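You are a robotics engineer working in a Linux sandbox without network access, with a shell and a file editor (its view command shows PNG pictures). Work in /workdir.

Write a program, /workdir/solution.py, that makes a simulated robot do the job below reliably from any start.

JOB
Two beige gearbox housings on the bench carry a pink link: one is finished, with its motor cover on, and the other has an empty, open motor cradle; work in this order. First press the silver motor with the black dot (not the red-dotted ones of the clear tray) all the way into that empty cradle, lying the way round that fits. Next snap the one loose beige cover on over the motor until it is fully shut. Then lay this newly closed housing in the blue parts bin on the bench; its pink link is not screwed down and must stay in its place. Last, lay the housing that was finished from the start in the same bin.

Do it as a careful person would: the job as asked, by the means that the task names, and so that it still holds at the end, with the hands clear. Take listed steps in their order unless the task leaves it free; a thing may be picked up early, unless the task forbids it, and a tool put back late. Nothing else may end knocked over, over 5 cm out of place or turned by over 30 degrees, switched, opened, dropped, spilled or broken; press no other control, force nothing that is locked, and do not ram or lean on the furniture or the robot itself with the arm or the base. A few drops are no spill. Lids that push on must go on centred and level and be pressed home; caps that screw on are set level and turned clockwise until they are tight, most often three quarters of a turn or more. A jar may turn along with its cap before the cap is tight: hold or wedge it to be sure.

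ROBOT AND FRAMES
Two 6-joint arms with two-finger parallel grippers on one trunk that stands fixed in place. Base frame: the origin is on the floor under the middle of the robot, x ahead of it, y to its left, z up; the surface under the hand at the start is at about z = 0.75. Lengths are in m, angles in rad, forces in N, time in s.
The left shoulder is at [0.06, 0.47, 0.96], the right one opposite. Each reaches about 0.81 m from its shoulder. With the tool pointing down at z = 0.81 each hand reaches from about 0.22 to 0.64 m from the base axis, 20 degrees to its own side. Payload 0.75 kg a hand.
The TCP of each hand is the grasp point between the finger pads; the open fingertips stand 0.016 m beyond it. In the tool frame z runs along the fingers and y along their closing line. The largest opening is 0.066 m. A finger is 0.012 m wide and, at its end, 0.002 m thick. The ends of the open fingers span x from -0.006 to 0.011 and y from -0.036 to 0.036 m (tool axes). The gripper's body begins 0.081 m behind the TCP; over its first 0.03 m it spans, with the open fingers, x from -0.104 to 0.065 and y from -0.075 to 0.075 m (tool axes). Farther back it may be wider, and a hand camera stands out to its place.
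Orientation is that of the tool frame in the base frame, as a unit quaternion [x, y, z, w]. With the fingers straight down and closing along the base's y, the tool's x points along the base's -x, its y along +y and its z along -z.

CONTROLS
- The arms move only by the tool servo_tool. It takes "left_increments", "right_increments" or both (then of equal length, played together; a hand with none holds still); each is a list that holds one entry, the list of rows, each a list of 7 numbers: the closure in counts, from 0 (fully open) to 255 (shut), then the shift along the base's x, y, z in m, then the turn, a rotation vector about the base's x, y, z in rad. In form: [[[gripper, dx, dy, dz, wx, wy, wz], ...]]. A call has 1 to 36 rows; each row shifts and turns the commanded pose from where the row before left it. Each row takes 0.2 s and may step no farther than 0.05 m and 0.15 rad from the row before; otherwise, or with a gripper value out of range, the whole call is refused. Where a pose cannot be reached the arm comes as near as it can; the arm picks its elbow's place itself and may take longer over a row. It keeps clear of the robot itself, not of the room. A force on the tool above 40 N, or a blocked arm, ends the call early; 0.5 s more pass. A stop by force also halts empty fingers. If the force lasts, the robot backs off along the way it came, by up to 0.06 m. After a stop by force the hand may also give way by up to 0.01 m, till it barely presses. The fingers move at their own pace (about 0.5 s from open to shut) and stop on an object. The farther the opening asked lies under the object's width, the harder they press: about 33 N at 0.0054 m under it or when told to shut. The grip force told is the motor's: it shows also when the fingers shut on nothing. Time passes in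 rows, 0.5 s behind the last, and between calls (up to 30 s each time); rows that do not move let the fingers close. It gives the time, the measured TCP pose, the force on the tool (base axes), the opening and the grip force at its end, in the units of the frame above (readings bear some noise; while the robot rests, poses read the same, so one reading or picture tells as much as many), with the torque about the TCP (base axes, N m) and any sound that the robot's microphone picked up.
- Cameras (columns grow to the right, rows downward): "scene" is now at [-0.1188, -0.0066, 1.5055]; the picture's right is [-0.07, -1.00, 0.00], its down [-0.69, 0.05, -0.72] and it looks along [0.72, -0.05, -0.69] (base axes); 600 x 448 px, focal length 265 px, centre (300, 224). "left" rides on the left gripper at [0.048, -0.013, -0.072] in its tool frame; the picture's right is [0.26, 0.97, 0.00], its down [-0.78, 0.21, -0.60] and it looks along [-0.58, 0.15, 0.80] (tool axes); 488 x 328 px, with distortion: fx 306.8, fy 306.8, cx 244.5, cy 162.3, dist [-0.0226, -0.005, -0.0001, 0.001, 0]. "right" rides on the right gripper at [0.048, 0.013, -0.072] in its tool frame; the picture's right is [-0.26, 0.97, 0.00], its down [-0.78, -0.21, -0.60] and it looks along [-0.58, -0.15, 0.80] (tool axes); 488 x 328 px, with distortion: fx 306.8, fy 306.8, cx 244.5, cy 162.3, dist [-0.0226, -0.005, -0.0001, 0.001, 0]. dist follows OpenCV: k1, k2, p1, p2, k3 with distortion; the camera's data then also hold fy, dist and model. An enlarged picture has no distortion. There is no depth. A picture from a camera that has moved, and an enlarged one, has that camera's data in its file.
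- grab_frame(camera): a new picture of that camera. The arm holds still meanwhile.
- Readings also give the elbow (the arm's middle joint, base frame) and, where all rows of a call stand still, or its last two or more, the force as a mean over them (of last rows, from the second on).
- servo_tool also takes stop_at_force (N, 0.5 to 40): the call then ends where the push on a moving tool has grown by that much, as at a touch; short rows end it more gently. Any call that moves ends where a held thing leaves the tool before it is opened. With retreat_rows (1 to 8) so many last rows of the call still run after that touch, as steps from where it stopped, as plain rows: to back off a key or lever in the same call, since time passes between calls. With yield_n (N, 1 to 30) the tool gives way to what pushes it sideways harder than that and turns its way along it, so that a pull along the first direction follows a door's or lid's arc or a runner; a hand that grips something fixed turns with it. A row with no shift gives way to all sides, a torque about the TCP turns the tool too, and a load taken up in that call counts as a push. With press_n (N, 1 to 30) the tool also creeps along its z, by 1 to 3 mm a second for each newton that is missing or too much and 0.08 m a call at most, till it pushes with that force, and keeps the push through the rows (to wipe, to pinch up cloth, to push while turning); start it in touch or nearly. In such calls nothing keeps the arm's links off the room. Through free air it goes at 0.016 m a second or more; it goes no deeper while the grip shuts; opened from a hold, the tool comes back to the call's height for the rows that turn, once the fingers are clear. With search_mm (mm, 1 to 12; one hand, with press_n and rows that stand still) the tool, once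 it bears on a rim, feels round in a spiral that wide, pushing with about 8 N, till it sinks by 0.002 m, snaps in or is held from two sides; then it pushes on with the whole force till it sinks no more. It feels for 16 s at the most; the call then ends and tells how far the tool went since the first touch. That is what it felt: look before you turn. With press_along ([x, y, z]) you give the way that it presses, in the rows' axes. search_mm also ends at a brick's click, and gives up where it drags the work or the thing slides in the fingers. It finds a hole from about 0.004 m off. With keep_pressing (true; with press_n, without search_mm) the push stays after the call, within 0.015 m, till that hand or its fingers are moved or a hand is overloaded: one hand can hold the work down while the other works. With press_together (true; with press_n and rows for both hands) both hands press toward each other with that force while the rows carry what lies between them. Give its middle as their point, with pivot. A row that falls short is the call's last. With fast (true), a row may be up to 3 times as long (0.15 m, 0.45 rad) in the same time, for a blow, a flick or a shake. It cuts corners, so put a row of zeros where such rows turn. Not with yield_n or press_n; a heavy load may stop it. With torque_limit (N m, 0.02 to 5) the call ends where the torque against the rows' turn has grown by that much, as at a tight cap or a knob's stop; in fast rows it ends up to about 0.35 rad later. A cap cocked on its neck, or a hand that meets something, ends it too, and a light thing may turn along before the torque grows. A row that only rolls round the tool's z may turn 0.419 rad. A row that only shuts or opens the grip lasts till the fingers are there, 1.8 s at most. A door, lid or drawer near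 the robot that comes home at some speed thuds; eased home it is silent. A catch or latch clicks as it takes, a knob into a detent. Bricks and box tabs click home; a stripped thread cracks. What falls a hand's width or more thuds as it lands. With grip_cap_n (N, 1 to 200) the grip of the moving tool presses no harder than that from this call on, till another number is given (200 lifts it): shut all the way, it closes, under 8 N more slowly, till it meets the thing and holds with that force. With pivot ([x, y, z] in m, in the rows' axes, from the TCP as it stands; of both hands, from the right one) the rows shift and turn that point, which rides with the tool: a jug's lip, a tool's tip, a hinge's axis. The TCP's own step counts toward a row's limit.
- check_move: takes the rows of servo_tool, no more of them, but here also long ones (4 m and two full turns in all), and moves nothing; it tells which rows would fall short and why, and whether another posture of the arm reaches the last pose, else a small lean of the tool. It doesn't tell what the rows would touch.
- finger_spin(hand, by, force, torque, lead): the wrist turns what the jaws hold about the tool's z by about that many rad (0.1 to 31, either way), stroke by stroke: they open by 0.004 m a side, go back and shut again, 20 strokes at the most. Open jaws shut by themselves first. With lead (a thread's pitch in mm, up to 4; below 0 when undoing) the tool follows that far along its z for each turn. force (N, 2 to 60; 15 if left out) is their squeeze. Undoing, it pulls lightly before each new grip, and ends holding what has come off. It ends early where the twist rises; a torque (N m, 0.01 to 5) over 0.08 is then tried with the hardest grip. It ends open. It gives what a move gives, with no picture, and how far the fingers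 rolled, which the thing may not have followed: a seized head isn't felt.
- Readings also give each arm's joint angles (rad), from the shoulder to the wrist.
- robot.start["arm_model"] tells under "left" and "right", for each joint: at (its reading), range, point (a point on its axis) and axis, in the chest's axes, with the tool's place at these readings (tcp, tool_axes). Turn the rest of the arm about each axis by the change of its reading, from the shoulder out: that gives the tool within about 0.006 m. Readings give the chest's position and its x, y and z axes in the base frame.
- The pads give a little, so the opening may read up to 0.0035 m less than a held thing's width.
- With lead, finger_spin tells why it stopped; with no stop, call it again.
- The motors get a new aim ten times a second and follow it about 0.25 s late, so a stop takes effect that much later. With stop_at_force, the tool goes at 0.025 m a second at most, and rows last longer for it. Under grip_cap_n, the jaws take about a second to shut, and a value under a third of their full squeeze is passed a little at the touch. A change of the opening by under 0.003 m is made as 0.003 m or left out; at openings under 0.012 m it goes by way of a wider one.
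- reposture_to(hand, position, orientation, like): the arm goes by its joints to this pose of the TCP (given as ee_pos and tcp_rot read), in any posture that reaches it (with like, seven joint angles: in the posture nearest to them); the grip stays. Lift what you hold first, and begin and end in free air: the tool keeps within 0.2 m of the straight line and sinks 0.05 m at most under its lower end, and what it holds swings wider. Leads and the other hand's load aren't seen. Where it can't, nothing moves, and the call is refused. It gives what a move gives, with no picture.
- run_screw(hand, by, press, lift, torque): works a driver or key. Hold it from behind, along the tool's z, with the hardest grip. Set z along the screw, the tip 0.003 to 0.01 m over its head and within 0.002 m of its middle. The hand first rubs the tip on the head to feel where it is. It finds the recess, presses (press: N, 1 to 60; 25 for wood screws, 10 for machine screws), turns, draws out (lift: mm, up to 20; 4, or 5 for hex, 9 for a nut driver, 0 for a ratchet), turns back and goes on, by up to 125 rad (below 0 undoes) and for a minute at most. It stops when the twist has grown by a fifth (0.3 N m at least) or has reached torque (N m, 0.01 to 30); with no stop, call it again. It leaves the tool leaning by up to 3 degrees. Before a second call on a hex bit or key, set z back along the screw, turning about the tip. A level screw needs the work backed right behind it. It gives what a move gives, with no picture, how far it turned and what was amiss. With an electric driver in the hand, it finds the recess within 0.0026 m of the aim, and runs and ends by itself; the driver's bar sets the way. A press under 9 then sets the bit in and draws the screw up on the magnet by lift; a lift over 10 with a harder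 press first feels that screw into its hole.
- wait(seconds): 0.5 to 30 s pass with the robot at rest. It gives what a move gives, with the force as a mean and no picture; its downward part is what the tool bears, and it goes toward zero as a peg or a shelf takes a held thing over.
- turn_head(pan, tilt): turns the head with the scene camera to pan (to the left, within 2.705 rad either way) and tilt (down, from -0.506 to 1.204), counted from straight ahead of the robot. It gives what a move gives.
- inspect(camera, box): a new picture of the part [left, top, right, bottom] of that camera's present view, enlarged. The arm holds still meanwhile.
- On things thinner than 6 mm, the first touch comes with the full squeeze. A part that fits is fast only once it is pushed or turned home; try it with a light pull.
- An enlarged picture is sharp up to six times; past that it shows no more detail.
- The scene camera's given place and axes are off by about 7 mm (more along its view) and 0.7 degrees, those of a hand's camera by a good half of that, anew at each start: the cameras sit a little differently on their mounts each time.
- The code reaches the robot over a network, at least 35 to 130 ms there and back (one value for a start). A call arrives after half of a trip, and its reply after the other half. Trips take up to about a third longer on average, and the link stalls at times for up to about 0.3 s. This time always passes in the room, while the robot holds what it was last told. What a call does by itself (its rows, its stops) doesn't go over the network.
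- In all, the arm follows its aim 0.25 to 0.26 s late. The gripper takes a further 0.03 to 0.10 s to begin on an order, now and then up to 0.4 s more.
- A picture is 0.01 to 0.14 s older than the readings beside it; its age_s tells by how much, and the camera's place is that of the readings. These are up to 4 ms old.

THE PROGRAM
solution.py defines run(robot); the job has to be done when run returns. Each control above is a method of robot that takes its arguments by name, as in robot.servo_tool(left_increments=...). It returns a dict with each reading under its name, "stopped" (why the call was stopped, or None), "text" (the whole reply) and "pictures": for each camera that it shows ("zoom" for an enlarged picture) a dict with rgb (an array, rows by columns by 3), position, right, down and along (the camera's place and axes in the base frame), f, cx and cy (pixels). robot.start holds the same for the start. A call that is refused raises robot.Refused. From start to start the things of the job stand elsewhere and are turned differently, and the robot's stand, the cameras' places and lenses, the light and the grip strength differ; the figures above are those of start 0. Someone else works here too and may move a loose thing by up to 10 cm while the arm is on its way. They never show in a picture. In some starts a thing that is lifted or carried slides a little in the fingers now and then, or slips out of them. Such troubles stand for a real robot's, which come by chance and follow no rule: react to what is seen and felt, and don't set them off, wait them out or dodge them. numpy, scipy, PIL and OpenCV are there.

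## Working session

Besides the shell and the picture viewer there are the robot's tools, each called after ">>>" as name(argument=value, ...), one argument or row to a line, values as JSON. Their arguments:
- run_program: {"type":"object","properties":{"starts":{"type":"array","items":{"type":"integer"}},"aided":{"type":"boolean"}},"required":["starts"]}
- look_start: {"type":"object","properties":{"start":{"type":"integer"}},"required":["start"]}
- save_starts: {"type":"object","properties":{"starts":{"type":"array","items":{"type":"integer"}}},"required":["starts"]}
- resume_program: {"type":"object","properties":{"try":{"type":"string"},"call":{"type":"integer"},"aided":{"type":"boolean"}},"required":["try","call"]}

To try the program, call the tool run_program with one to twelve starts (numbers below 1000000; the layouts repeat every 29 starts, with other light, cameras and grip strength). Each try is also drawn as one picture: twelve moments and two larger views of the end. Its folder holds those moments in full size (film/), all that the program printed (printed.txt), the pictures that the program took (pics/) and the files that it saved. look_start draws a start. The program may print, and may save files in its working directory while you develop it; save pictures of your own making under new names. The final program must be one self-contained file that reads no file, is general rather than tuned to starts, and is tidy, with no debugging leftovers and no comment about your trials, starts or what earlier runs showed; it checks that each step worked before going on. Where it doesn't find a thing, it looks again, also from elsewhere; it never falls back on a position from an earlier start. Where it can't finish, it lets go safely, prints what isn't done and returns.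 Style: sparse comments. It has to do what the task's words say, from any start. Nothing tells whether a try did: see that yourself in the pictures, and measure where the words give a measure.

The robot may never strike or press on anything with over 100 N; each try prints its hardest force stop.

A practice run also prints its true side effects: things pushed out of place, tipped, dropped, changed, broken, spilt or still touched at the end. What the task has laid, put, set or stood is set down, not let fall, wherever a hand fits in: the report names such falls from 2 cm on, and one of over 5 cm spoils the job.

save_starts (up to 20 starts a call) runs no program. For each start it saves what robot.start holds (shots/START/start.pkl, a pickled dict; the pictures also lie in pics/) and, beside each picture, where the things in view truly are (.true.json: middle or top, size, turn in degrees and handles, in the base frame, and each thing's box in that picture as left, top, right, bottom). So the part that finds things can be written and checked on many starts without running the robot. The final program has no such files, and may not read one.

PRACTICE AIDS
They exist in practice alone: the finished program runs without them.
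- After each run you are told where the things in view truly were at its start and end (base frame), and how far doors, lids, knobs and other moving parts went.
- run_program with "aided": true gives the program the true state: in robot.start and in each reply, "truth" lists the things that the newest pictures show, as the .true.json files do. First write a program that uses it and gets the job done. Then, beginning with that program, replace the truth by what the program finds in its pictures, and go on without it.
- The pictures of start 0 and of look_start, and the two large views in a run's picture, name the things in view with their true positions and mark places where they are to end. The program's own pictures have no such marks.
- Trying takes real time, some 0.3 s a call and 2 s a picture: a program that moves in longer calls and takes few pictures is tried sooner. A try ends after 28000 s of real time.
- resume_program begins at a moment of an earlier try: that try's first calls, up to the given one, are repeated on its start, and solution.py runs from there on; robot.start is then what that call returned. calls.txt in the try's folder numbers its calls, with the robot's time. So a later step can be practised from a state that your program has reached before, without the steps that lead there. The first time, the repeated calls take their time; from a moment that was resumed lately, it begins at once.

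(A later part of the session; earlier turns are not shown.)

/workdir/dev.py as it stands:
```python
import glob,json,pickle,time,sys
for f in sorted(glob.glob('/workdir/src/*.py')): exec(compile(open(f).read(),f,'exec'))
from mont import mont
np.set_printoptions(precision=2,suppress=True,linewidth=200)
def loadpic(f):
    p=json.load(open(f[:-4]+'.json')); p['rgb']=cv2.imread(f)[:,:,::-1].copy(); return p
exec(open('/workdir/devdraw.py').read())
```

```bash
cd /workdir && cat src/f_things.py src/g_plan.py src/i_job.py
```

```text
# ---------------------------------------------------------------- things, and the ways to hold them

TILTS = np.radians([0, 7, -7, 14, -14, 20, -20, 25, -25])
STEEP = np.radians([32, -32, 40, -40])


class Box:
    def __init__(self, T, bounds):
        corners = box_corners(*bounds)
        self.T, self.corners = T, apply(T, corners)
        self.inward = inv(T @ pose(corners.mean(0)))
        self.half = np.ptp(corners, axis=0) / 2

    def gap(self, points):
        return (np.abs(apply(self.inward, points)) - self.half).max(1).min()


class Grip:
    """The hand's pose in a thing's frame; width, opening and release are the fingers' gaps, in mm."""

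    def __init__(self, point, closing, tilt, gaps, cost, lean, makeshift):
        self.G = pose(np.array(point) * MM, rz(closing - np.pi / 2) @ rx(lean) @ ry(tilt) @ DOWN)
        self.width, self.opening, self.release = np.array(gaps) * MM
        self.cost, self.makeshift = cost + (tilt / (0.2 if tilt > 0 else 0.14)) ** 2, makeshift


def grips(point, closing, gaps, cost=0.0, leans=(0.0,), tilts=TILTS, makeshift=False, poor_view=0.0):
    """A makeshift grip only moves the thing to a better place. poor_view: the cost of having the camera on the thing's +y side."""
    return [Grip(point, closing + flip, tilt, gaps, cost + extra, lean, makeshift)
            for flip, extra in ((0, poor_view), (np.pi, 0)) for tilt in tilts for lean in leans]


class Thing:
    def __init__(self, name, model, bounds, holds, force=25):
        self.name, self.model, self.bounds, self.grips, self.force = name, model, bounds, holds, force
        self.T = self.charted = self.witness = None
        self.seen, self.spurned = {}, []
        self.skin = np.vstack([box_corners(np.linspace(*bounds[0], 6), np.linspace(*bounds[1], 9), bounds[2])])

    def put(self, T, charted=False):
        self.T, self.charted, self.witness, self.seen = T, T if charted else None, None, {}

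    def boxes(self, T=None):
        return [Box(self.T if T is None else T, self.bounds)]


class Bin(Thing):
    def __init__(self):
        x, y = BIN_HALF
        walls = [((s * (x - 1.5), 0), 0) for s in (-1, 1)] + [((0, s * (y - 1.5)), np.pi / 2) for s in (-1, 1)]
        super().__init__("blue bin", BIN, ((-x, x), (-y, y), (0, BIN_RIM)),
                         [g for p, closing in walls for g in grips((*p, BIN_RIM - 16), closing, (BIN_WALL, 30, 24))], 8)
        self.contents = {}

    def covers(self, T):
        return np.all(np.abs((inv(self.T) @ T)[:2, 3]) < BIN_HALF * MM)

    def boxes(self, T=None):
        (x, y), z, T = BIN_HALF, (0, BIN_RIM), self.T if T is None else T
        walls = [Box(T, bounds) for s in (-1, 1) for bounds in
                 (((s * x, s * (x - BIN_WALL)), (-y, y), z), ((-x, x), (s * y, s * (y - BIN_WALL)), z))]
        return walls + [Box(T @ place, thing.bounds) for thing, place in self.contents.items()]


class Part(Thing):
    """A thing that snaps into its seat on the housing when fingertips, span mm apart, push on its top."""

    def __init__(self, name, model, bounds, holds, seat, span):
        super().__init__(name, model, bounds, holds)
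        self.seat, self.pushes = seat, grips((0, 0, bounds[2][1]), 0, (span, span, span), poor_view=1.5)


def new_motor():
    return Part("motor", MOTOR, ((-10, 10), (-20, 16), (0, 15)),
                grips((0, 0, 6.4), 0, (20, 32, 23))
                + grips((0, 0, 6.4), 0, (20, 32, 26), 6, leans=(0.2, -0.2), makeshift=True)
                + grips((0, 0, 5), 0, (20, 32, 26), tilts=STEEP, makeshift=True)
                + grips((0, -2, 4), np.pi / 2, (35, 48, 46), 14, tilts=np.r_[TILTS[3:], STEEP], makeshift=True), MOTOR_SEAT, 6)


def new_cover():
    return Part("cover", COVER, ((-27.5, 27.5), (-19.5, 17.6), (0, 12.5)),
                grips((0, -7, 6.5), 0, (52, 64, 59), poor_view=3)
                + grips((0, -7, 7), 0, (52, 64, 59), tilts=STEEP, makeshift=True)
                + grips((0, -1, 7), np.pi / 2, (36, 48, 46), 8, tilts=np.r_[TILTS, STEEP], makeshift=True), COVER_SEAT, 26)


def new_housing(name, model):
    return Thing(name, model, ((-26, 31.5), (-60, 60), (0, 22.3)),
                 grips((0, -11, 4.5), 0, (52, 64, 57))
                 + grips((10, -39, 12), np.pi / 2, (42, 50, 48), 6, tilts=TILTS[:5])
                 + grips((10, -39, 13), np.pi / 2, (42, 50, 48), 8, tilts=np.r_[TILTS[5:], STEEP], makeshift=True))


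# ---------------------------------------------------------------- choosing arm, grip and way

PLATFORM = Box(np.eye(4), ((-300, 168), (-800, 800), (500, 890)))
LIFTS = (32 * MM, 60 * MM, 95 * MM)


@functools.lru_cache(None)
def hand_points(width):
    half = width / MM / 2
    points = [(e * min(5 + 0.3 * back, 29), s * (half + t * min(2.3 + 0.34 * back, 25.5)), -back)
              for back in range(0, 93, 4) for s in (-1, 1) for e, t in ((-1, 0), (1, 0), (-1, 1), (0, 1), (1, 1))]
    return np.vstack([np.array(points) * MM,
                      box_corners(np.linspace(-40, 20, 6), np.linspace(-75, 75, 13), [-92]),
                      box_corners((-40, 20), (-75, 0, 75), [-120]),
                      box_corners((37, 48, 62), (-25, -8, 8, 25), (-85, -105)),
                      box_corners(np.linspace(-115, -40, 7), (-30, 0, 30), [-110])])


def room(arm, T, width, boxes, load=None):
    """The arm's leeway at T, and the hand's distance from the given boxes and the robot's body."""
    q = arm.solve(T)
    if leeway(q) < 0:
        return -1, 0
    points = hand_points(width)
    gap = PLATFORM.gap(apply(forward(q, arm.side), points)) + 2 * MM
    points = apply(T, points if load is None else np.vstack([points, load]))
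    return leeway(q), min([gap] + [box.gap(points) for box in boxes])


def effort(arm, T, width, boxes, above=0.04):
    play, gap = room(arm, T, width, boxes)
    if play < 0.1 or gap < 3 * MM or leeway(arm.solve(raised(T, above))) < 0.03:
        return np.inf
    return (max(0, 0.45 - play) / 0.14) ** 2 + (max(0, 12 * MM - gap) / (4 * MM)) ** 2


def ways(A, B):
    """Level ways from one hand pose to another, turning either way round: on the go, first or last."""
    turn = yaw_of(B[:3, :3] @ A[:3, :3].T)
    far = norm((B - A)[:3, 3])
    for turn in (turn, turn - np.copysign(2 * np.pi, turn)):
        unturned = pose(B[:3, 3], rz(-turn) @ B[:3, :3])
        go, spin = far / 0.025, abs(turn) / 0.12
        for legs in ([(1, 1, max(go, spin))], [(0, 1, spin), (1, 1, go)], [(1, 0, go), (1, 1, spin)]):
            marks = [np.zeros(2)]
            for *end, rows in legs:
                marks += list(np.linspace(marks[-1], end, int(rows) + 2)[1:])
            yield [pose(blend(A, B, s)[:3, 3], rz(turn * r) @ blend(A, unturned, r)[:3, :3]) for s, r in marks]


def carry_path(arm, thing, hold, width, A, B, boxes):
    """Poses that take a held thing from A to above B, as low as what lies on the way allows."""
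    load = apply(inv(hold), thing.skin)
    bare = inv(hold)
    for way in ways(A, B):
        joints = np.array([arm.solve(T) for T in way])
        if np.abs(np.diff(joints, axis=0)).max() > 1:
            continue
        lifts, path = [h for h in LIFTS if BENCH + h > (A @ bare)[2, 3] - 0.02 or h == LIFTS[-1]], []
        for T in way:
            while lifts:
                S = raised(T, BENCH + lifts[0] - (T @ bare)[2, 3])
                play, gap = room(arm, S, width, boxes, load)
                if play > 0.02 and gap > (3 if T is way[0] or not lifts[1:] else 8) * MM:
                    break
                lifts.pop(0)
            if not lifts:
                break
            last = path[-1] if path else A
            rise = S[2, 3] - last[2, 3]
            if rise > 0.01:
                path += [raised(last, h) for h in np.linspace(0, rise, int(rise / 0.02) + 2)[1:]]
            path.append(S)
        else:
            return path
    return None


class Plan:
    def __init__(self, cost, arm, grip, goal):
        self.cost, self.arm, self.grip, self.goal = cost, arm, grip, goal


def holds(arms, thing, T, boxes):
    """The cost of each arm and grip that can take the thing from T."""
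    costs = {(arm, grip): grip.cost + 5 * thing.spurned.count((arm, grip)) + effort(arm, T @ grip.G, grip.opening, boxes)
             for arm in arms for grip in thing.grips}
    return {key: cost for key, cost in costs.items() if cost < np.inf}


def direct(thing, T, takes, goals, boxes, on_the_way, above=0.04):
    """The cheapest plan that brings the thing from T to one of an arm's goals in one grip.

    A thing that is to end aslant is best held so that the hand then stands upright."""
    plans = [Plan(cost + effort(arm, goal @ grip.G, grip.release, boxes, above)
                  + 0.3 * norm(arm.solve(goal @ grip.G) - arm.solve(T @ grip.G))
                  + 12 * (tilt_of(goal) > 0.05) * (np.pi - tilt_of(goal @ grip.G)), arm, grip, goal)
             for (arm, grip), cost in takes.items() for goal in goals(arm)]
    for plan in sorted((p for p in plans if p.cost < np.inf), key=lambda p: p.cost)[:6]:
        G = plan.grip.G
        if carry_path(plan.arm, thing, G, plan.grip.width, T @ G, plan.goal @ G, on_the_way):
            return plan
    return None


# ---------------------------------------------------------------- handling

SLIGHT_TURNS = np.radians(np.arange(-12, 13, 4))


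class Hands:
    def __init__(self, robot):
        self.rig = Rig(robot)
        self.scout = Scout(self.rig)
        self.arms = []
        self.motor, self.cover, self.bin = new_motor(), new_cover(), Bin()
        self.fresh = new_housing("housing with the loose link", HOUSING_OPEN)
        self.finished = new_housing("finished housing", HOUSING_SHUT)
        self.loose = [self.bin, self.fresh, self.finished, self.cover, self.motor]
        self.keep_free = []

    def boxes(self, *besides):
        return [box for thing in self.loose if thing not in besides for box in thing.boxes()]

    def load_hull(self, arm):
        return [apply(arm.now() @ inv(arm.hold), box_corners(*arm.load.bounds))] if arm.load else []

    def sight(self, arm, thing, span=5 * MM, view=None):
        """Measures a thing that lies flat, and lets the arm learn from it."""
        wide = span > 0.01
        view = view or arm.look(apply(thing.T, thing.model.hull), span)
        view = view.without(self.load_hull(arm))
        firm = (20, 20, 2, 0.02, 0.02, 0.5) if arm in self.arms else (20, 20, 20, 0.2, 0.2, 0.5)
        found = search(view, thing.model, thing.T, span, SLIGHT_TURNS if wide else [0], firm)
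        if found.score < 0.6 and wide and thing is not self.bin:
            found = search(view, thing.model, thing.T, span, ALL_ROUND, firm)
        if found.score < 0.55 or found.count < 30 or not marked_right(view, thing, found.T):
            raise Trouble(f"the {thing.name} is not where it was")
        before = thing.seen.get(arm, thing.charted)
        if apart(found.T, thing.T)[0] > 0.01 and arm in self.arms:
            thing.put(found.T)
            before = None
        level = BENCH + BIN_FLOOR * MM * (thing in self.bin.contents)
        T = arm.learn(found.T, level, before, 0.3 if thing in (self.motor, self.bin) else 1)
        thing.seen[arm], thing.witness = len(arm.sightings) - 1, arm
        middle = pose(thing.model.centre)
        thing.T = pose((T @ middle)[:3, 3], rz(yaw_of(T))) @ inv(middle)
        return T

    def true_up(self, arm):
        """Looks at a housing from several sides, to learn the arm's offsets."""
        def stands(thing):
            poses = [pose(thing.T[:3, 3] + UP * 0.01, rz(yaw) @ ry(tilt) @ DOWN) @ pose((0.028, 0, -0.06))
                     for yaw in np.radians(np.arange(0, 360, 30)) for tilt in (0, 0.4, -0.25)]
            return [T for T in poses if np.all(np.array(room(arm, T, OPEN, self.boxes())) > (0.2, 0.02))]

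        thing = max((self.fresh, self.finished), key=lambda t: len(stands(t)))
        poses = stands(thing)
        if len(poses) < 4:
            return
        marks = np.array([arm.solve(T) for T in poses]) * [1, 1, 1, 1, 1, 0.15]
        chosen = [int(np.argmin(np.linalg.norm(marks - marks.mean(0), axis=1)))]
        while len(chosen) < 4:
            chosen.append(int(np.linalg.norm(marks[:, None] - marks[chosen], axis=2).min(1).argmax()))
        arm.spread(OPEN)
        for k in sorted(chosen, key=lambda k: -marks[k, 5]):
            arm.travel(poses[k])
            self.sight(arm, thing, 0.035)
        self.arms.append(arm)

    def use(self, arm):
        for other in self.rig.arms:
            if other is not arm:
                other.park()
        return arm

    def vantage(self, arm, H, width):
        for back in ((20, 0, -45), (10, 0, -45), (0, 0, -45)):
            T = H @ pose(np.array(back) * MM)
            if T[2, 3] > H[2, 3] + 0.03 and np.all(np.array(room(arm, T, width, self.boxes())) > (0.05, 6 * MM)):
                return T
        return raised(H, 0.04)

    def spots(self, thing):
        """Free places on the bench, nearest first."""
        others = self.boxes(thing) + self.keep_free
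        spots = [lying(x, y, yaw) for x in (0.29, 0.33, 0.37) for y in np.arange(-0.2, 0.21, 0.05)
                 for yaw in np.radians(np.arange(0, 360, 30))]
        for S in sorted(spots, key=lambda S: apart(S, thing.T) @ np.array([1, 0.03])):
            skin = apply(S, thing.skin)
            if min(box.gap(skin) for box in others) > 0.025 and self.scout.chart.bare(skin, 0.02, thing.boxes()):
                yield S

    def detour(self, thing, takes, worth):
        """The best plan that brings a thing to a free spot; worth gives the cost of going on from there."""
        boxes, best, tried = self.boxes(thing), None, 0
        for S in self.spots(thing):
            plan = direct(thing, thing.T, takes, lambda arm: [S], boxes, boxes)
            if plan and (best is None or plan.cost < best.cost):
                plan.cost += worth(S) + 10 * apart(S, thing.T)[0]
                if plan.cost < (best.cost if best else np.inf):
                    best = plan
            tried += best is not None
            if tried > 60 or best and best.cost < 2:
                break
        return best

    def route(self, thing, goals, onto=None):
        """A plan for the next leg: straight to a goal, or by way of a free spot for a better grip."""
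        boxes, there = self.boxes(thing), self.boxes(thing, onto)
        above = 0.04 if onto else LIFTS[-1]
        takes = holds(self.arms, thing, thing.T, boxes)

        def onward(S, takes=None):
            takes = holds(self.arms, thing, S, boxes) if takes is None else takes
            return direct(thing, S, {k: c for k, c in takes.items() if not k[1].makeshift}, goals, there, boxes, above)

        plan = onward(thing.T, takes)
        if plan is None or plan.cost > 9:
            other = self.detour(thing, takes, lambda S: getattr(onward(S), "cost", np.inf))
            if other and (plan is None or other.cost + 5 < plan.cost):
                return other, False
        return plan, True

    def locate(self):
        missing = self.scout.survey(self.loose)
        if missing:
            raise Trouble(f"the {missing[0].name} is not to be seen")

    def take(self, thing, planner):
        """Picks the thing up as the planner says, planning anew whenever it is seen to lie otherwise."""
        for _ in range(4):
            plan, last = planner()
            if plan is None:
                raise Trouble(f"there is no way to move the {thing.name}")
            arm, grip, planned = self.use(plan.arm), plan.grip, thing.T
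            arm.spread(grip.opening)
            arm.travel(self.vantage(arm, thing.T @ grip.G, grip.opening))
            self.sight(arm, thing, 0.03)
            shift, turn = apart(planned, thing.T)
            if shift < 0.008 and turn < 0.1 and effort(arm, thing.T @ grip.G, grip.opening, self.boxes(thing)) < np.inf:
                break
        else:
            raise Trouble(f"the {thing.name} does not stay in reach")
        thing.spurned.append((arm, grip))
        over = (thing.bounds[2][1] + 4) * MM - grip.G[2, 3]
        arm.move(raised(thing.T @ grip.G, over), within=1.5 * MM)
        self.sight(arm, thing)
        arm.settle(raised(thing.T @ grip.G, over), 1.2 * MM)
        arm.move(thing.T @ grip.G, pace=0.012, within=0.8 * MM)
        arm.grasp(thing, grip)
        thing.spurned.pop()
        return plan, last

    def feel(self, arm, view=None):
        """Measures how the held thing sits in the fingers."""
        thing, here = arm.load, arm.now()
        T = here @ inv(arm.hold)
        view = view or arm.look(apply(T, thing.model.hull))
        firm = (5, 5, 3, 0.1, 0.05, 0.05)
        found = fit([view], thing.model, T, firm=firm)
        if found.score < 0.7:
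            across = T[:3, :3].T @ here[:3, 1]
            starts = [T @ pose(arm.hold[:3, 3] + d * np.cross(across, UP) - UP * h, rot(a * across)) @ pose(-arm.hold[:3, 3])
                      for d in (-0.004, 0, 0.004) for h in (0, 0.003) for a in (-0.3, -0.12, 0, 0.12, 0.3)]
            found = max([found, fit([view], thing.model.unsigned(), T, firm=firm)]
                        + [fit([view], thing.model, S, (4, 2.5, 1.5, 0.9, 0.6, 0.5), firm) for S in starts], key=lambda f: f.score)
        if found.score < 0.45:
            raise Trouble(f"the {thing.name} does not sit right in the fingers")
        arm.hold = inv(found.T) @ here

    def carry(self, arm, goal):
        thing = arm.load
        path = carry_path(arm, thing, arm.hold, arm.grip.width, arm.now(), goal @ arm.hold, self.boxes(thing))
        if path is None:
            raise Trouble(f"there is no clear way for the {thing.name}")
        arm.follow(path)
        arm.settle(path[-1], 3 * MM)

    def lay(self, arm, goal, stow=False):
        thing, up = arm.load, arm.now()[2, 3]
        H = goal @ arm.hold
        arm.move(shifted(H, UP * (up - H[2, 3])), within=1.5 * MM)
        arm.move(raised(H, 8 * MM), pace=0.018, within=1.2 * MM)
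        arm.move(raised(H, -1.5 * MM), pace=0.005, free=False)
        thing.put(goal)
        self.loose = [other for other in self.loose if other is not thing]
        if stow:
            self.bin.contents[thing] = inv(self.bin.T) @ goal
        else:
            self.loose.append(thing)
        arm.let_go(arm.grip.release)
        arm.move(shifted(H, UP * (up - H[2, 3])), pace=0.02)

    def set_down(self, arm):
        thing, boxes = arm.load, self.boxes(arm.load)
        for S in itertools.chain([levelled(thing.T)] * (thing in self.loose), self.spots(thing)):
            H = S @ arm.hold
            if effort(arm, H, arm.grip.release, boxes) < 8 and carry_path(arm, thing, arm.hold, arm.grip.width, arm.now(), H, boxes):
                self.carry(arm, S)
                return self.lay(arm, S)
        raise Trouble(f"there is no place to put the {thing.name} down")

    def improve(self, thing, worth):
        """Moves a thing to a free spot if going on from there costs clearly less."""
        def planner():
            return self.detour(thing, holds(self.arms, thing, thing.T, self.boxes(thing)), worth), False

        cost = worth(thing.T)
        plan = planner()[0] if cost > 3 else None
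        if plan and worth(plan.goal) + 2 < cost:
            self.leg(*self.take(thing, planner))

    def leg(self, plan, last):
        self.carry(plan.arm, plan.goal)
        if not last:
            self.feel(plan.arm)
            self.lay(plan.arm, plan.goal)

    def bring(self, thing, planner):
        """Leaves the thing hanging in a hand above its goal."""
        for _ in range(4):
            plan, last = self.take(thing, planner)
            self.leg(plan, last)
            if last:
                return plan.arm, plan.goal
        raise Trouble(f"the {thing.name} does not get to its place")
```

```bash
cd /workdir && cat dbg.py show.py sm.py lg.sh tk.sh lag.py; ls runs | tail -5; ls runs/035*
```

```text
# dev hooks
import pickle as _pk, time as _tm, traceback as _tb
np.set_printoptions(precision=2,suppress=True,linewidth=200)
_LOG={'views':[],'calls':[]}; _t0=_tm.time(); _lines=open('log.txt','w'); _rig=[None]
def say(*a):
    print('%6.1f'%(_rig[0].reading['time'] if _rig[0] else 0),*a,file=_lines,flush=True)
_print=print
def print(*a,**k):
    if k: return _print(*a,**k)
    say(*a)
def _ps(T): return '(%.1f %.1f %.1f | %.1f t%.1f)'%(*(T[:3,3]*1e3),np.degrees(yaw_of(T)),np.degrees(min(tilt_of(T),np.pi-tilt_of(T))))
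_MN={id(v):k for k,v in list(globals().items()) if isinstance(v,Model)}
_vi=View.__init__
def _vinit(self,*a,**k):
    _vi(self,*a,**k); self.rec={'rgb':a[0]['rgb'],'f':self.f,'cx':self.c[0]+.5,'cy':self.c[1]+.5,'T':self.T,'white':self.white,'fits':{},'n':len(_LOG['views']),'t':_rig[0].reading['time']}; _LOG['views'].append(self.rec)
View.__init__=_vinit
_fit=fit
def fit(views,model,T,*a,**k):
    F=_fit(views,model,T,*a,**k); n=_MN.get(id(model),'tips'); r=views[0].rec['fits']
    if n not in r or F.score>r[n][1]: r[n]=(F.T,F.score,F.count,np.packbits(views[0].hidden>0))
    return F
_call=Rig.call
def _c(self,control,**k):
    _rig[0]=self; r=_call(self,control,**k)
    _LOG['calls'].append((control,{a:b for a,b in k.items()},{a:b for a,b in r.items() if a not in('pictures','truth')},[a.aim for a in self.arms]))
    if r.get('stopped') or 'sound' in r.get('text','') or 'heard' in r.get('text',''): say('!!',r.get('stopped'),[l for l in r['text'].split('\n') if 'sound' in l or 'heard' in l])
    return r
Rig.call=_c
_ri=Rig.__init__
def _r(self,robot): self.reading=robot.start; _rig[0]=self; _ri(self,robot)
Rig.__init__=_r
def _wrap(cls,name,show):
    f=getattr(cls,name)
    def g(self,*a,**k):
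        t=_tm.process_time()
        try: r=f(self,*a,**k)
        except Trouble as e: say(name,'TROUBLE',e,_last()); raise
        s=show(self,r,*a,**k)
        if s is not None: say(name,s,'cpu %.1f'%(_tm.process_time()-t) if _tm.process_time()-t>2 else '')
        return r
    g.__name__=name; setattr(cls,name,g)
def _last():
    v=_LOG['views'][-1]; return 'v%d '%v['n']+' '.join('%s %.2f/%d'%(k,x[1],x[2]) for k,x in v['fits'].items())
def _pl(p): return 'none' if p is None else '%s cost %.1f tilt %.0f mk %d w%.0f -> %s'%(p.arm.name,p.cost,np.degrees(np.arcsin(p.grip.G[2,0])),p.grip.makeshift,p.grip.width*1e3,_ps(p.goal))
_wrap(Scout,'identify',lambda s,r,t,*a:f'{t.name} {r} {_ps(t.T) if r else ""} {_last()}')
_wrap(Scout,'glance',lambda s,r,t:f'{_ps(r)} {_last()}')
_wrap(Hands,'sight',lambda s,r,arm,t,*a,**k:f'{arm.name} {t.name[:8]} {_ps(r)} {_last()}')
_wrap(Hands,'true_up',lambda s,r,arm:f'{arm.name} {np.degrees(arm.error[:6])} {arm.error[6:]*1e3}')
_wrap(Hands,'route',lambda s,r,t,*a:f'{t.name[:8]} {_pl(r[0])} last={r[1]}')
_wrap(Hands,'detour',lambda s,r,t,*a:f'{t.name[:8]} {_pl(r)}')
_wrap(Hands,'take',lambda s,r,t,*a:f'{t.name[:8]} width {r[0].arm.sense("width")} hold {_ps(r[0].arm.hold)}')
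_wrap(Hands,'feel',lambda s,r,arm,*a:f'{(arm.hold-arm.grip.G)[:3,3]*1e3} {np.degrees(rotvec(arm.hold@inv(arm.grip.G)))} {_last()}')
def _off(o): return '%s %s'%((o[:3,3]/MM).round(1),np.degrees(rotvec(o)).round(1))
_wrap(Job,'gauge',lambda s,r,arm,*a:f'{_off(r)} H{_ps(s.fresh.T)} {_last()}')
_wrap(Job,'leave',lambda s,r,arm:f'{arm.sense("width")}')
_wrap(Job,'line_up',lambda s,r,arm,w,*a:f'wanted {_off(w)}')
_wrap(Job,'examine',lambda s,r,p:f'{p.name} {r[0].name} {_off(r[2])} snapped={s.rig.snapped} {_last()}')
_wrap(Arm,'bear_on',lambda s,r,H,f:f'{f} {(inv(H)@s.now())[:3,3]*1e3} {s.sense("mean force")}')
_wrap(Hands,'lay',lambda s,r,arm,g,**k:f'{arm.name} {_ps(g)}')
_wrap(Job,'slide_bin',lambda s,r,g:f'{_ps(g)} -> {_ps(s.bin.T)}')
for _n in ('retake','recover','seat_motor','snap_cover','fetch_bin','stow_fresh','stow_finished','return_bin'): _wrap(Job,_n,lambda s,r,*a:'DONE')
_run=run
def run(robot):
    try: _run(robot)
    except Exception: say(_tb.format_exc()); _print('EXC',_tb.format_exc().strip().split('\n')[-1])
    finally: _pk.dump(_LOG,open('log.pkl','wb'))
_wrap(Job,'draw_out',lambda s,r,arm:f'{r} {_last()}')
import sys; sys.path.insert(0,'/workdir')
from dev import *
import glob as G
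run=sorted(G.glob('/workdir/runs/*_start'+sys.argv[1]))[-1] if '_' not in sys.argv[1] else '/workdir/runs/'+sys.argv[1]
L=pickle.load(open(run+'/log.pkl','rb')); ims=[]; raw='raw' in sys.argv; a=[x for x in sys.argv[2:] if x!='raw']; s=float(a[0])
for k in a[1:]:
  for n in (range(int(k.split('-')[0]),int(k.split('-')[1])+1) if '-' in k else [int(k)]):
    r=L['views'][n]; v=View(r,r['T'],r['white']); fits=[]
    for name,(T,sc,c,h) in r['fits'].items():
        if name in globals() and not raw: fits.append((globals()[name],T)); v.hidden=np.unpackbits(h)[:v.hidden.size].reshape(v.hidden.shape) if len(fits)==1 else v.hidden&np.unpackbits(h)[:v.hidden.size].reshape(v.hidden.shape)
    im=draw(v,fits,s); cv2.putText(im,str(n),(4,18),0,0.6,(0,255,255),2); ims.append(im)
mont(ims,'/workdir/v/a.png',min(len(ims),max(1,int(1600/ims[0].shape[1]))),1)
import sys,re,glob,os
from dev import *
ims=[]
for s in sys.argv[1:]:
    run=sorted(glob.glob('/workdir/runs/*_start'+s))[-1]; out=[]; prev=None; tk=[]
    if not os.path.exists(run+'/log.txt'): print('==',s,open(run+'/printed.txt').read()); continue
    for l in open(run+'/log.txt'):
        l=re.sub(r' +',' ',l.strip()).replace('[ ','[').replace('the housing with the loose link','FRESH'); w=l.split(' ')
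        if len(w)<2 or not re.match(r'[\d.]+$',w[0]):
            if re.match(r'\w*(Error|Exception)',l) or 'solution.py' in l: out.append('   '+l[:150])
            continue
        k=w[1]; t=w[0].split('.')[0]
        if 'TROUBLE' in l:
            if prev is None or prev!=w[0]: out.append(f'\n  {t} {l[len(w[0])+1:][:150]}\n   ')
            prev=w[0]
        elif k=='take': out.append(f'{t}:T-{w[2][:3]}')
        elif k=='lay': out.append(f'L{w[2][0]}')
        elif k=='gauge' and 'MOTOR' in l:
            m=re.findall(r'-?\d+\.\d*',l[len(w[0]):])
            if float(m[2])<11 and abs(float(m[1]))<1.8: out.append('g(%s %s %s y%s)'%(m[0],m[1],m[2],m[5]))
        elif k=='draw_out': out.append('out' if w[2]=='True' else 'STUCK')
        elif k=='examine':
            m=re.findall(r'-?\d+\.\d*',l[len(w[0]):]); c=re.findall(r'HOUSING_\w+ ([\d.]+/\d+)',l)
            out.append('ex-%s(%s %s %s p%s %s)'%(w[2][0],m[0],m[1],m[2],m[3],c[0] if c else ''))
        elif k=='!!' and 'heard' in l: out.append('<'+re.findall(r'heard: ([^\']*)',l)[0]+'>')
        elif k=='slide_bin': out.append('slide')
        elif k=='Not': out.append('\n  '+l[:100])
    print('==',s,t,'s:',' '.join(out))
    L=pickle.load(open(run+'/log.pkl','rb'))
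    ns=re.findall(r' lay \w+ \([\d. -]+ 754.0 .*\n.* sight \w+ housing.* v(\d+)',open(run+'/log.txt').read())
    for v in [L['views'][int(n)] for n in ns[:1]+[-1]]:
        im=np.ascontiguousarray(cv2.resize(v['rgb'],(340,228))[:,:,::-1]); cv2.putText(im,'%s v%d'%(s,v['n']),(4,18),0,0.6,(0,255,255),2); ims.append(im)
if ims: mont(ims,'/workdir/v/a.png',4,1)
#!/bin/bash
# lg.sh START [skip-pattern]
d=$(ls -d /workdir/runs/*_start$1 | tail -1); grep -v '^  File\|^    [a-z~^]\|^     *[~^]' $d/log.txt | cut -c1-${W:-190} | grep -v "${2:-@@@}"
#!/bin/bash
for s in "$@"; do echo "== $s"; W=600 ./lg.sh $s 'identify\|true_up\|feel \|sight \|bear_on\|detour\|DONE\|line_up\|route' | sed 's/ v[0-9]* MOTOR.*HOUSING_OPEN/ H/; s/ t0.0//; s/ 7[45][0-9]\.[0-9] |/ |/; s/  */ /g' | grep -v 'gauge \[[^]]* \(1[2-9]\|[2-9][0-9]\)\.[0-9]* *\] \[' | cut -c1-130; done
import sys; sys.path.insert(0,'/workdir')
from dev import *
import glob as G
s=sys.argv[1]; run=sorted(G.glob('/workdir/runs/*_start'+s))[-1] if '_' not in s else '/workdir/runs/'+s
L=pickle.load(open(run+'/log.pkl','rb')); t0,t1=float(sys.argv[2]),float(sys.argv[3]); name=sys.argv[4] if len(sys.argv)>4 else 'right'; side=SIDE[name]
np.set_printoptions(formatter={'float':lambda x:'%5.1f'%x})
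pc=pq=pp=None
for c,k,r,aims in L['calls']:
    if not t0<=r['time']<=t1: continue
    T=pose(r[name+'_ee_pos'],Rotation.from_quat(r[name+'_tcp_rot']).as_matrix())@TIP
    q=np.delete(r[name+'_joint angles'],2); J=jacobian(q,side); q=q+J.T@np.linalg.solve(J@J.T+0.3*np.eye(3),(T-forward(q,side))[:3,3])
    cmd=inverse(aims[list(SIDE).index(name)],side)
    if pc is not None: print('%6.1f n%-2d dc'%(r['time'],len(k.get(name+'_increments',[[]])[0])),(cmd-pc)[:5]*1e3,'dq',(q-pq)[:5]*1e3,'lag',(cmd-q)[:5]*1e3,'dp',(T[:3,3]-pp)*1e3)
    pc,pq,pp=cmd,q,T[:3,3]
035_start59
035_start67
035_start68
035_start69
035_start70
runs/035_start58:
calls.txt
film
film.png
log.pkl
log.txt
pics
printed.txt
solution.py

runs/035_start59:
calls.txt
film
film.png
log.pkl
log.txt
pics
printed.txt
solution.py

runs/035_start67:
calls.txt
film
film.png
log.pkl
log.txt
pics
printed.txt
solution.py

runs/035_start68:
calls.txt
film
film.png
log.pkl
log.txt
pics
printed.txt
solution.py

runs/035_start69:
calls.txt
film
film.png
log.pkl
log.txt
pics
printed.txt
solution.py

runs/035_start70:
calls.txt
film
film.png
log.pkl
log.txt
pics
printed.txt
solution.py
```

```bash
cd /workdir && ./lg.sh 69 'identify\|true_up' | sed -n 1,45p | cut -c1-200; python3 show.py 69 0.8 22-27 raw
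```

```text
  25.7 sight right housing  (380.7 -231.9 750.0 | 173.3 t0.0) v12 HOUSING_OPEN 0.78/418 
  32.7 sight right housing  (381.2 -230.6 749.9 | 173.5 t0.4) v13 HOUSING_OPEN 0.90/463 
  40.2 sight right housing  (380.1 -231.7 749.3 | 172.7 t0.8) v14 HOUSING_OPEN 0.97/310 
  43.5 sight right housing  (380.1 -231.5 750.0 | 172.8 t0.6) v15 HOUSING_OPEN 0.79/406 
  57.7 sight left finished (288.6 275.8 750.0 | -126.2 t0.1) v16 HOUSING_SHUT 0.90/409 
  61.6 sight left finished (288.6 275.6 749.7 | -125.4 t0.4) v17 HOUSING_SHUT 0.98/366 
  66.8 sight left finished (289.4 275.0 750.0 | -125.8 t0.4) v18 HOUSING_SHUT 0.97/390 
  72.1 sight left finished (289.3 274.1 750.1 | -125.9 t0.3) v19 HOUSING_SHUT 0.89/430 
  72.1 route motor right cost 4.3 tilt 0 mk 0 w20 -> (388.2 -271.8 761.4 | 172.8 t8.0) last=True 
  80.6 sight right motor (426.2 -50.5 749.9 | 68.4 t0.3) v20 MOTOR 0.91/280 
  82.3 sight right motor (425.8 -51.0 749.4 | 68.2 t0.4) v21 MOTOR 0.81/276 
  87.7 take motor width 0.0187 hold (1.6 -1.0 6.2 | 59.1 t0.6) 
  95.0 feel [ 0.18 -0.65 -0.41] [-0.33  0.14 -0.11] v22 MOTOR 0.81/170 
  95.0 sight right housing  (381.0 -230.6 750.0 | 173.1 t0.1) v22 MOTOR 0.81/170 HOUSING_OPEN 0.87/121 
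  95.0 gauge [ 1.5  0.5 59.8] [-7.8 -1.4 -0.2] H(381.0 -230.6 750.0 | 173.1 t0.0) v22 MOTOR 0.81/170 HOUSING_OPEN 0.87/121 
  99.4 feel [ 0.21 -0.48 -0.26] [-0.02 -0.06 -0.21] v23 MOTOR 0.79/171 
  99.4 sight right housing  (380.7 -231.0 750.4 | 173.1 t0.1) v23 MOTOR 0.79/171 HOUSING_OPEN 0.73/200 
  99.4 gauge [-1.5 -4.6 14.8] [-9.1 -0.4 -0.3] H(380.7 -231.1 750.4 | 173.1 t0.0) v23 MOTOR 0.79/171 HOUSING_OPEN 0.73/200 
  99.4 line_up wanted [-1.5 -5.1 15. ] [-9.1  0.  -0.5] 
 107.2 feel [ 0.18 -0.68 -0.54] [-0.18 -0.13 -0.36] v24 MOTOR 0.79/169 
 107.2 sight right housing  (380.7 -231.0 750.3 | 173.1 t0.1) v24 MOTOR 0.79/169 HOUSING_OPEN 0.71/205 
 107.2 gauge [-0.5 -3.9 10.2] [-8.7 -0.6 -0.1] H(380.7 -231.1 750.3 | 173.1 t0.0) v24 MOTOR 0.79/169 HOUSING_OPEN 0.71/205 
 112.8 feel [ 0.37 -0.32 -0.02] [ 0.23 -0.71 -0.18] v25 MOTOR 0.80/171 
 112.8 sight right housing  (380.2 -242.8 750.5 | 172.1 t0.3) v25 MOTOR 0.80/171 HOUSING_OPEN 0.79/181 
 112.8 gauge [ 0.8 -0.5  5.4] [-4.7 -0.4  0.7] H(380.2 -242.8 750.5 | 172.1 t0.0) v25 MOTOR 0.80/171 HOUSING_OPEN 0.79/181 
 115.8 leave 0.0218 
 117.1 sight TROUBLE the housing with the loose link is not where it was v26 HOUSING_OPEN 0.20/153
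 117.1 examine TROUBLE the housing with the loose link is not where it was v26 HOUSING_OPEN 0.20/153
 117.1 seat_motor TROUBLE the housing with the loose link is not where it was v26 HOUSING_OPEN 0.20/153
 117.1 the housing with the loose link is not where it was
 180.7 recover DONE cpu 4.9
 187.7 sight TROUBLE the housing with the loose link is not where it was v46 HOUSING_OPEN 0.17/58
 187.7 examine TROUBLE the housing with the loose link is not where it was v46 HOUSING_OPEN 0.17/58
 187.7 seat_motor TROUBLE the housing with the loose link is not where it was v46 HOUSING_OPEN 0.17/58
 187.7 the housing with the loose link is not where it was
 208.7 !! None ['heard: thud, thud']
 254.8 recover DONE cpu 5.2
 261.9 sight TROUBLE the housing with the loose link is not where it was v67 HOUSING_OPEN 0.00/242
 261.9 examine TROUBLE the housing with the loose link is not where it was v67 HOUSING_OPEN 0.00/242
 261.9 seat_motor TROUBLE the housing with the loose link is not where it was v67 HOUSING_OPEN 0.00/242
 261.9 the housing with the loose link is not where it was
 328.5 recover DONE cpu 4.6
 335.5 sight TROUBLE the housing with the loose link is not where it was v88 HOUSING_OPEN 0.00/235
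 335.5 examine TROUBLE the housing with the loose link is not where it was v88 HOUSING_OPEN 0.00/235
 335.5 seat_motor TROUBLE the housing with the loose link is not where it was v88 HOUSING_OPEN 0.00/235
```

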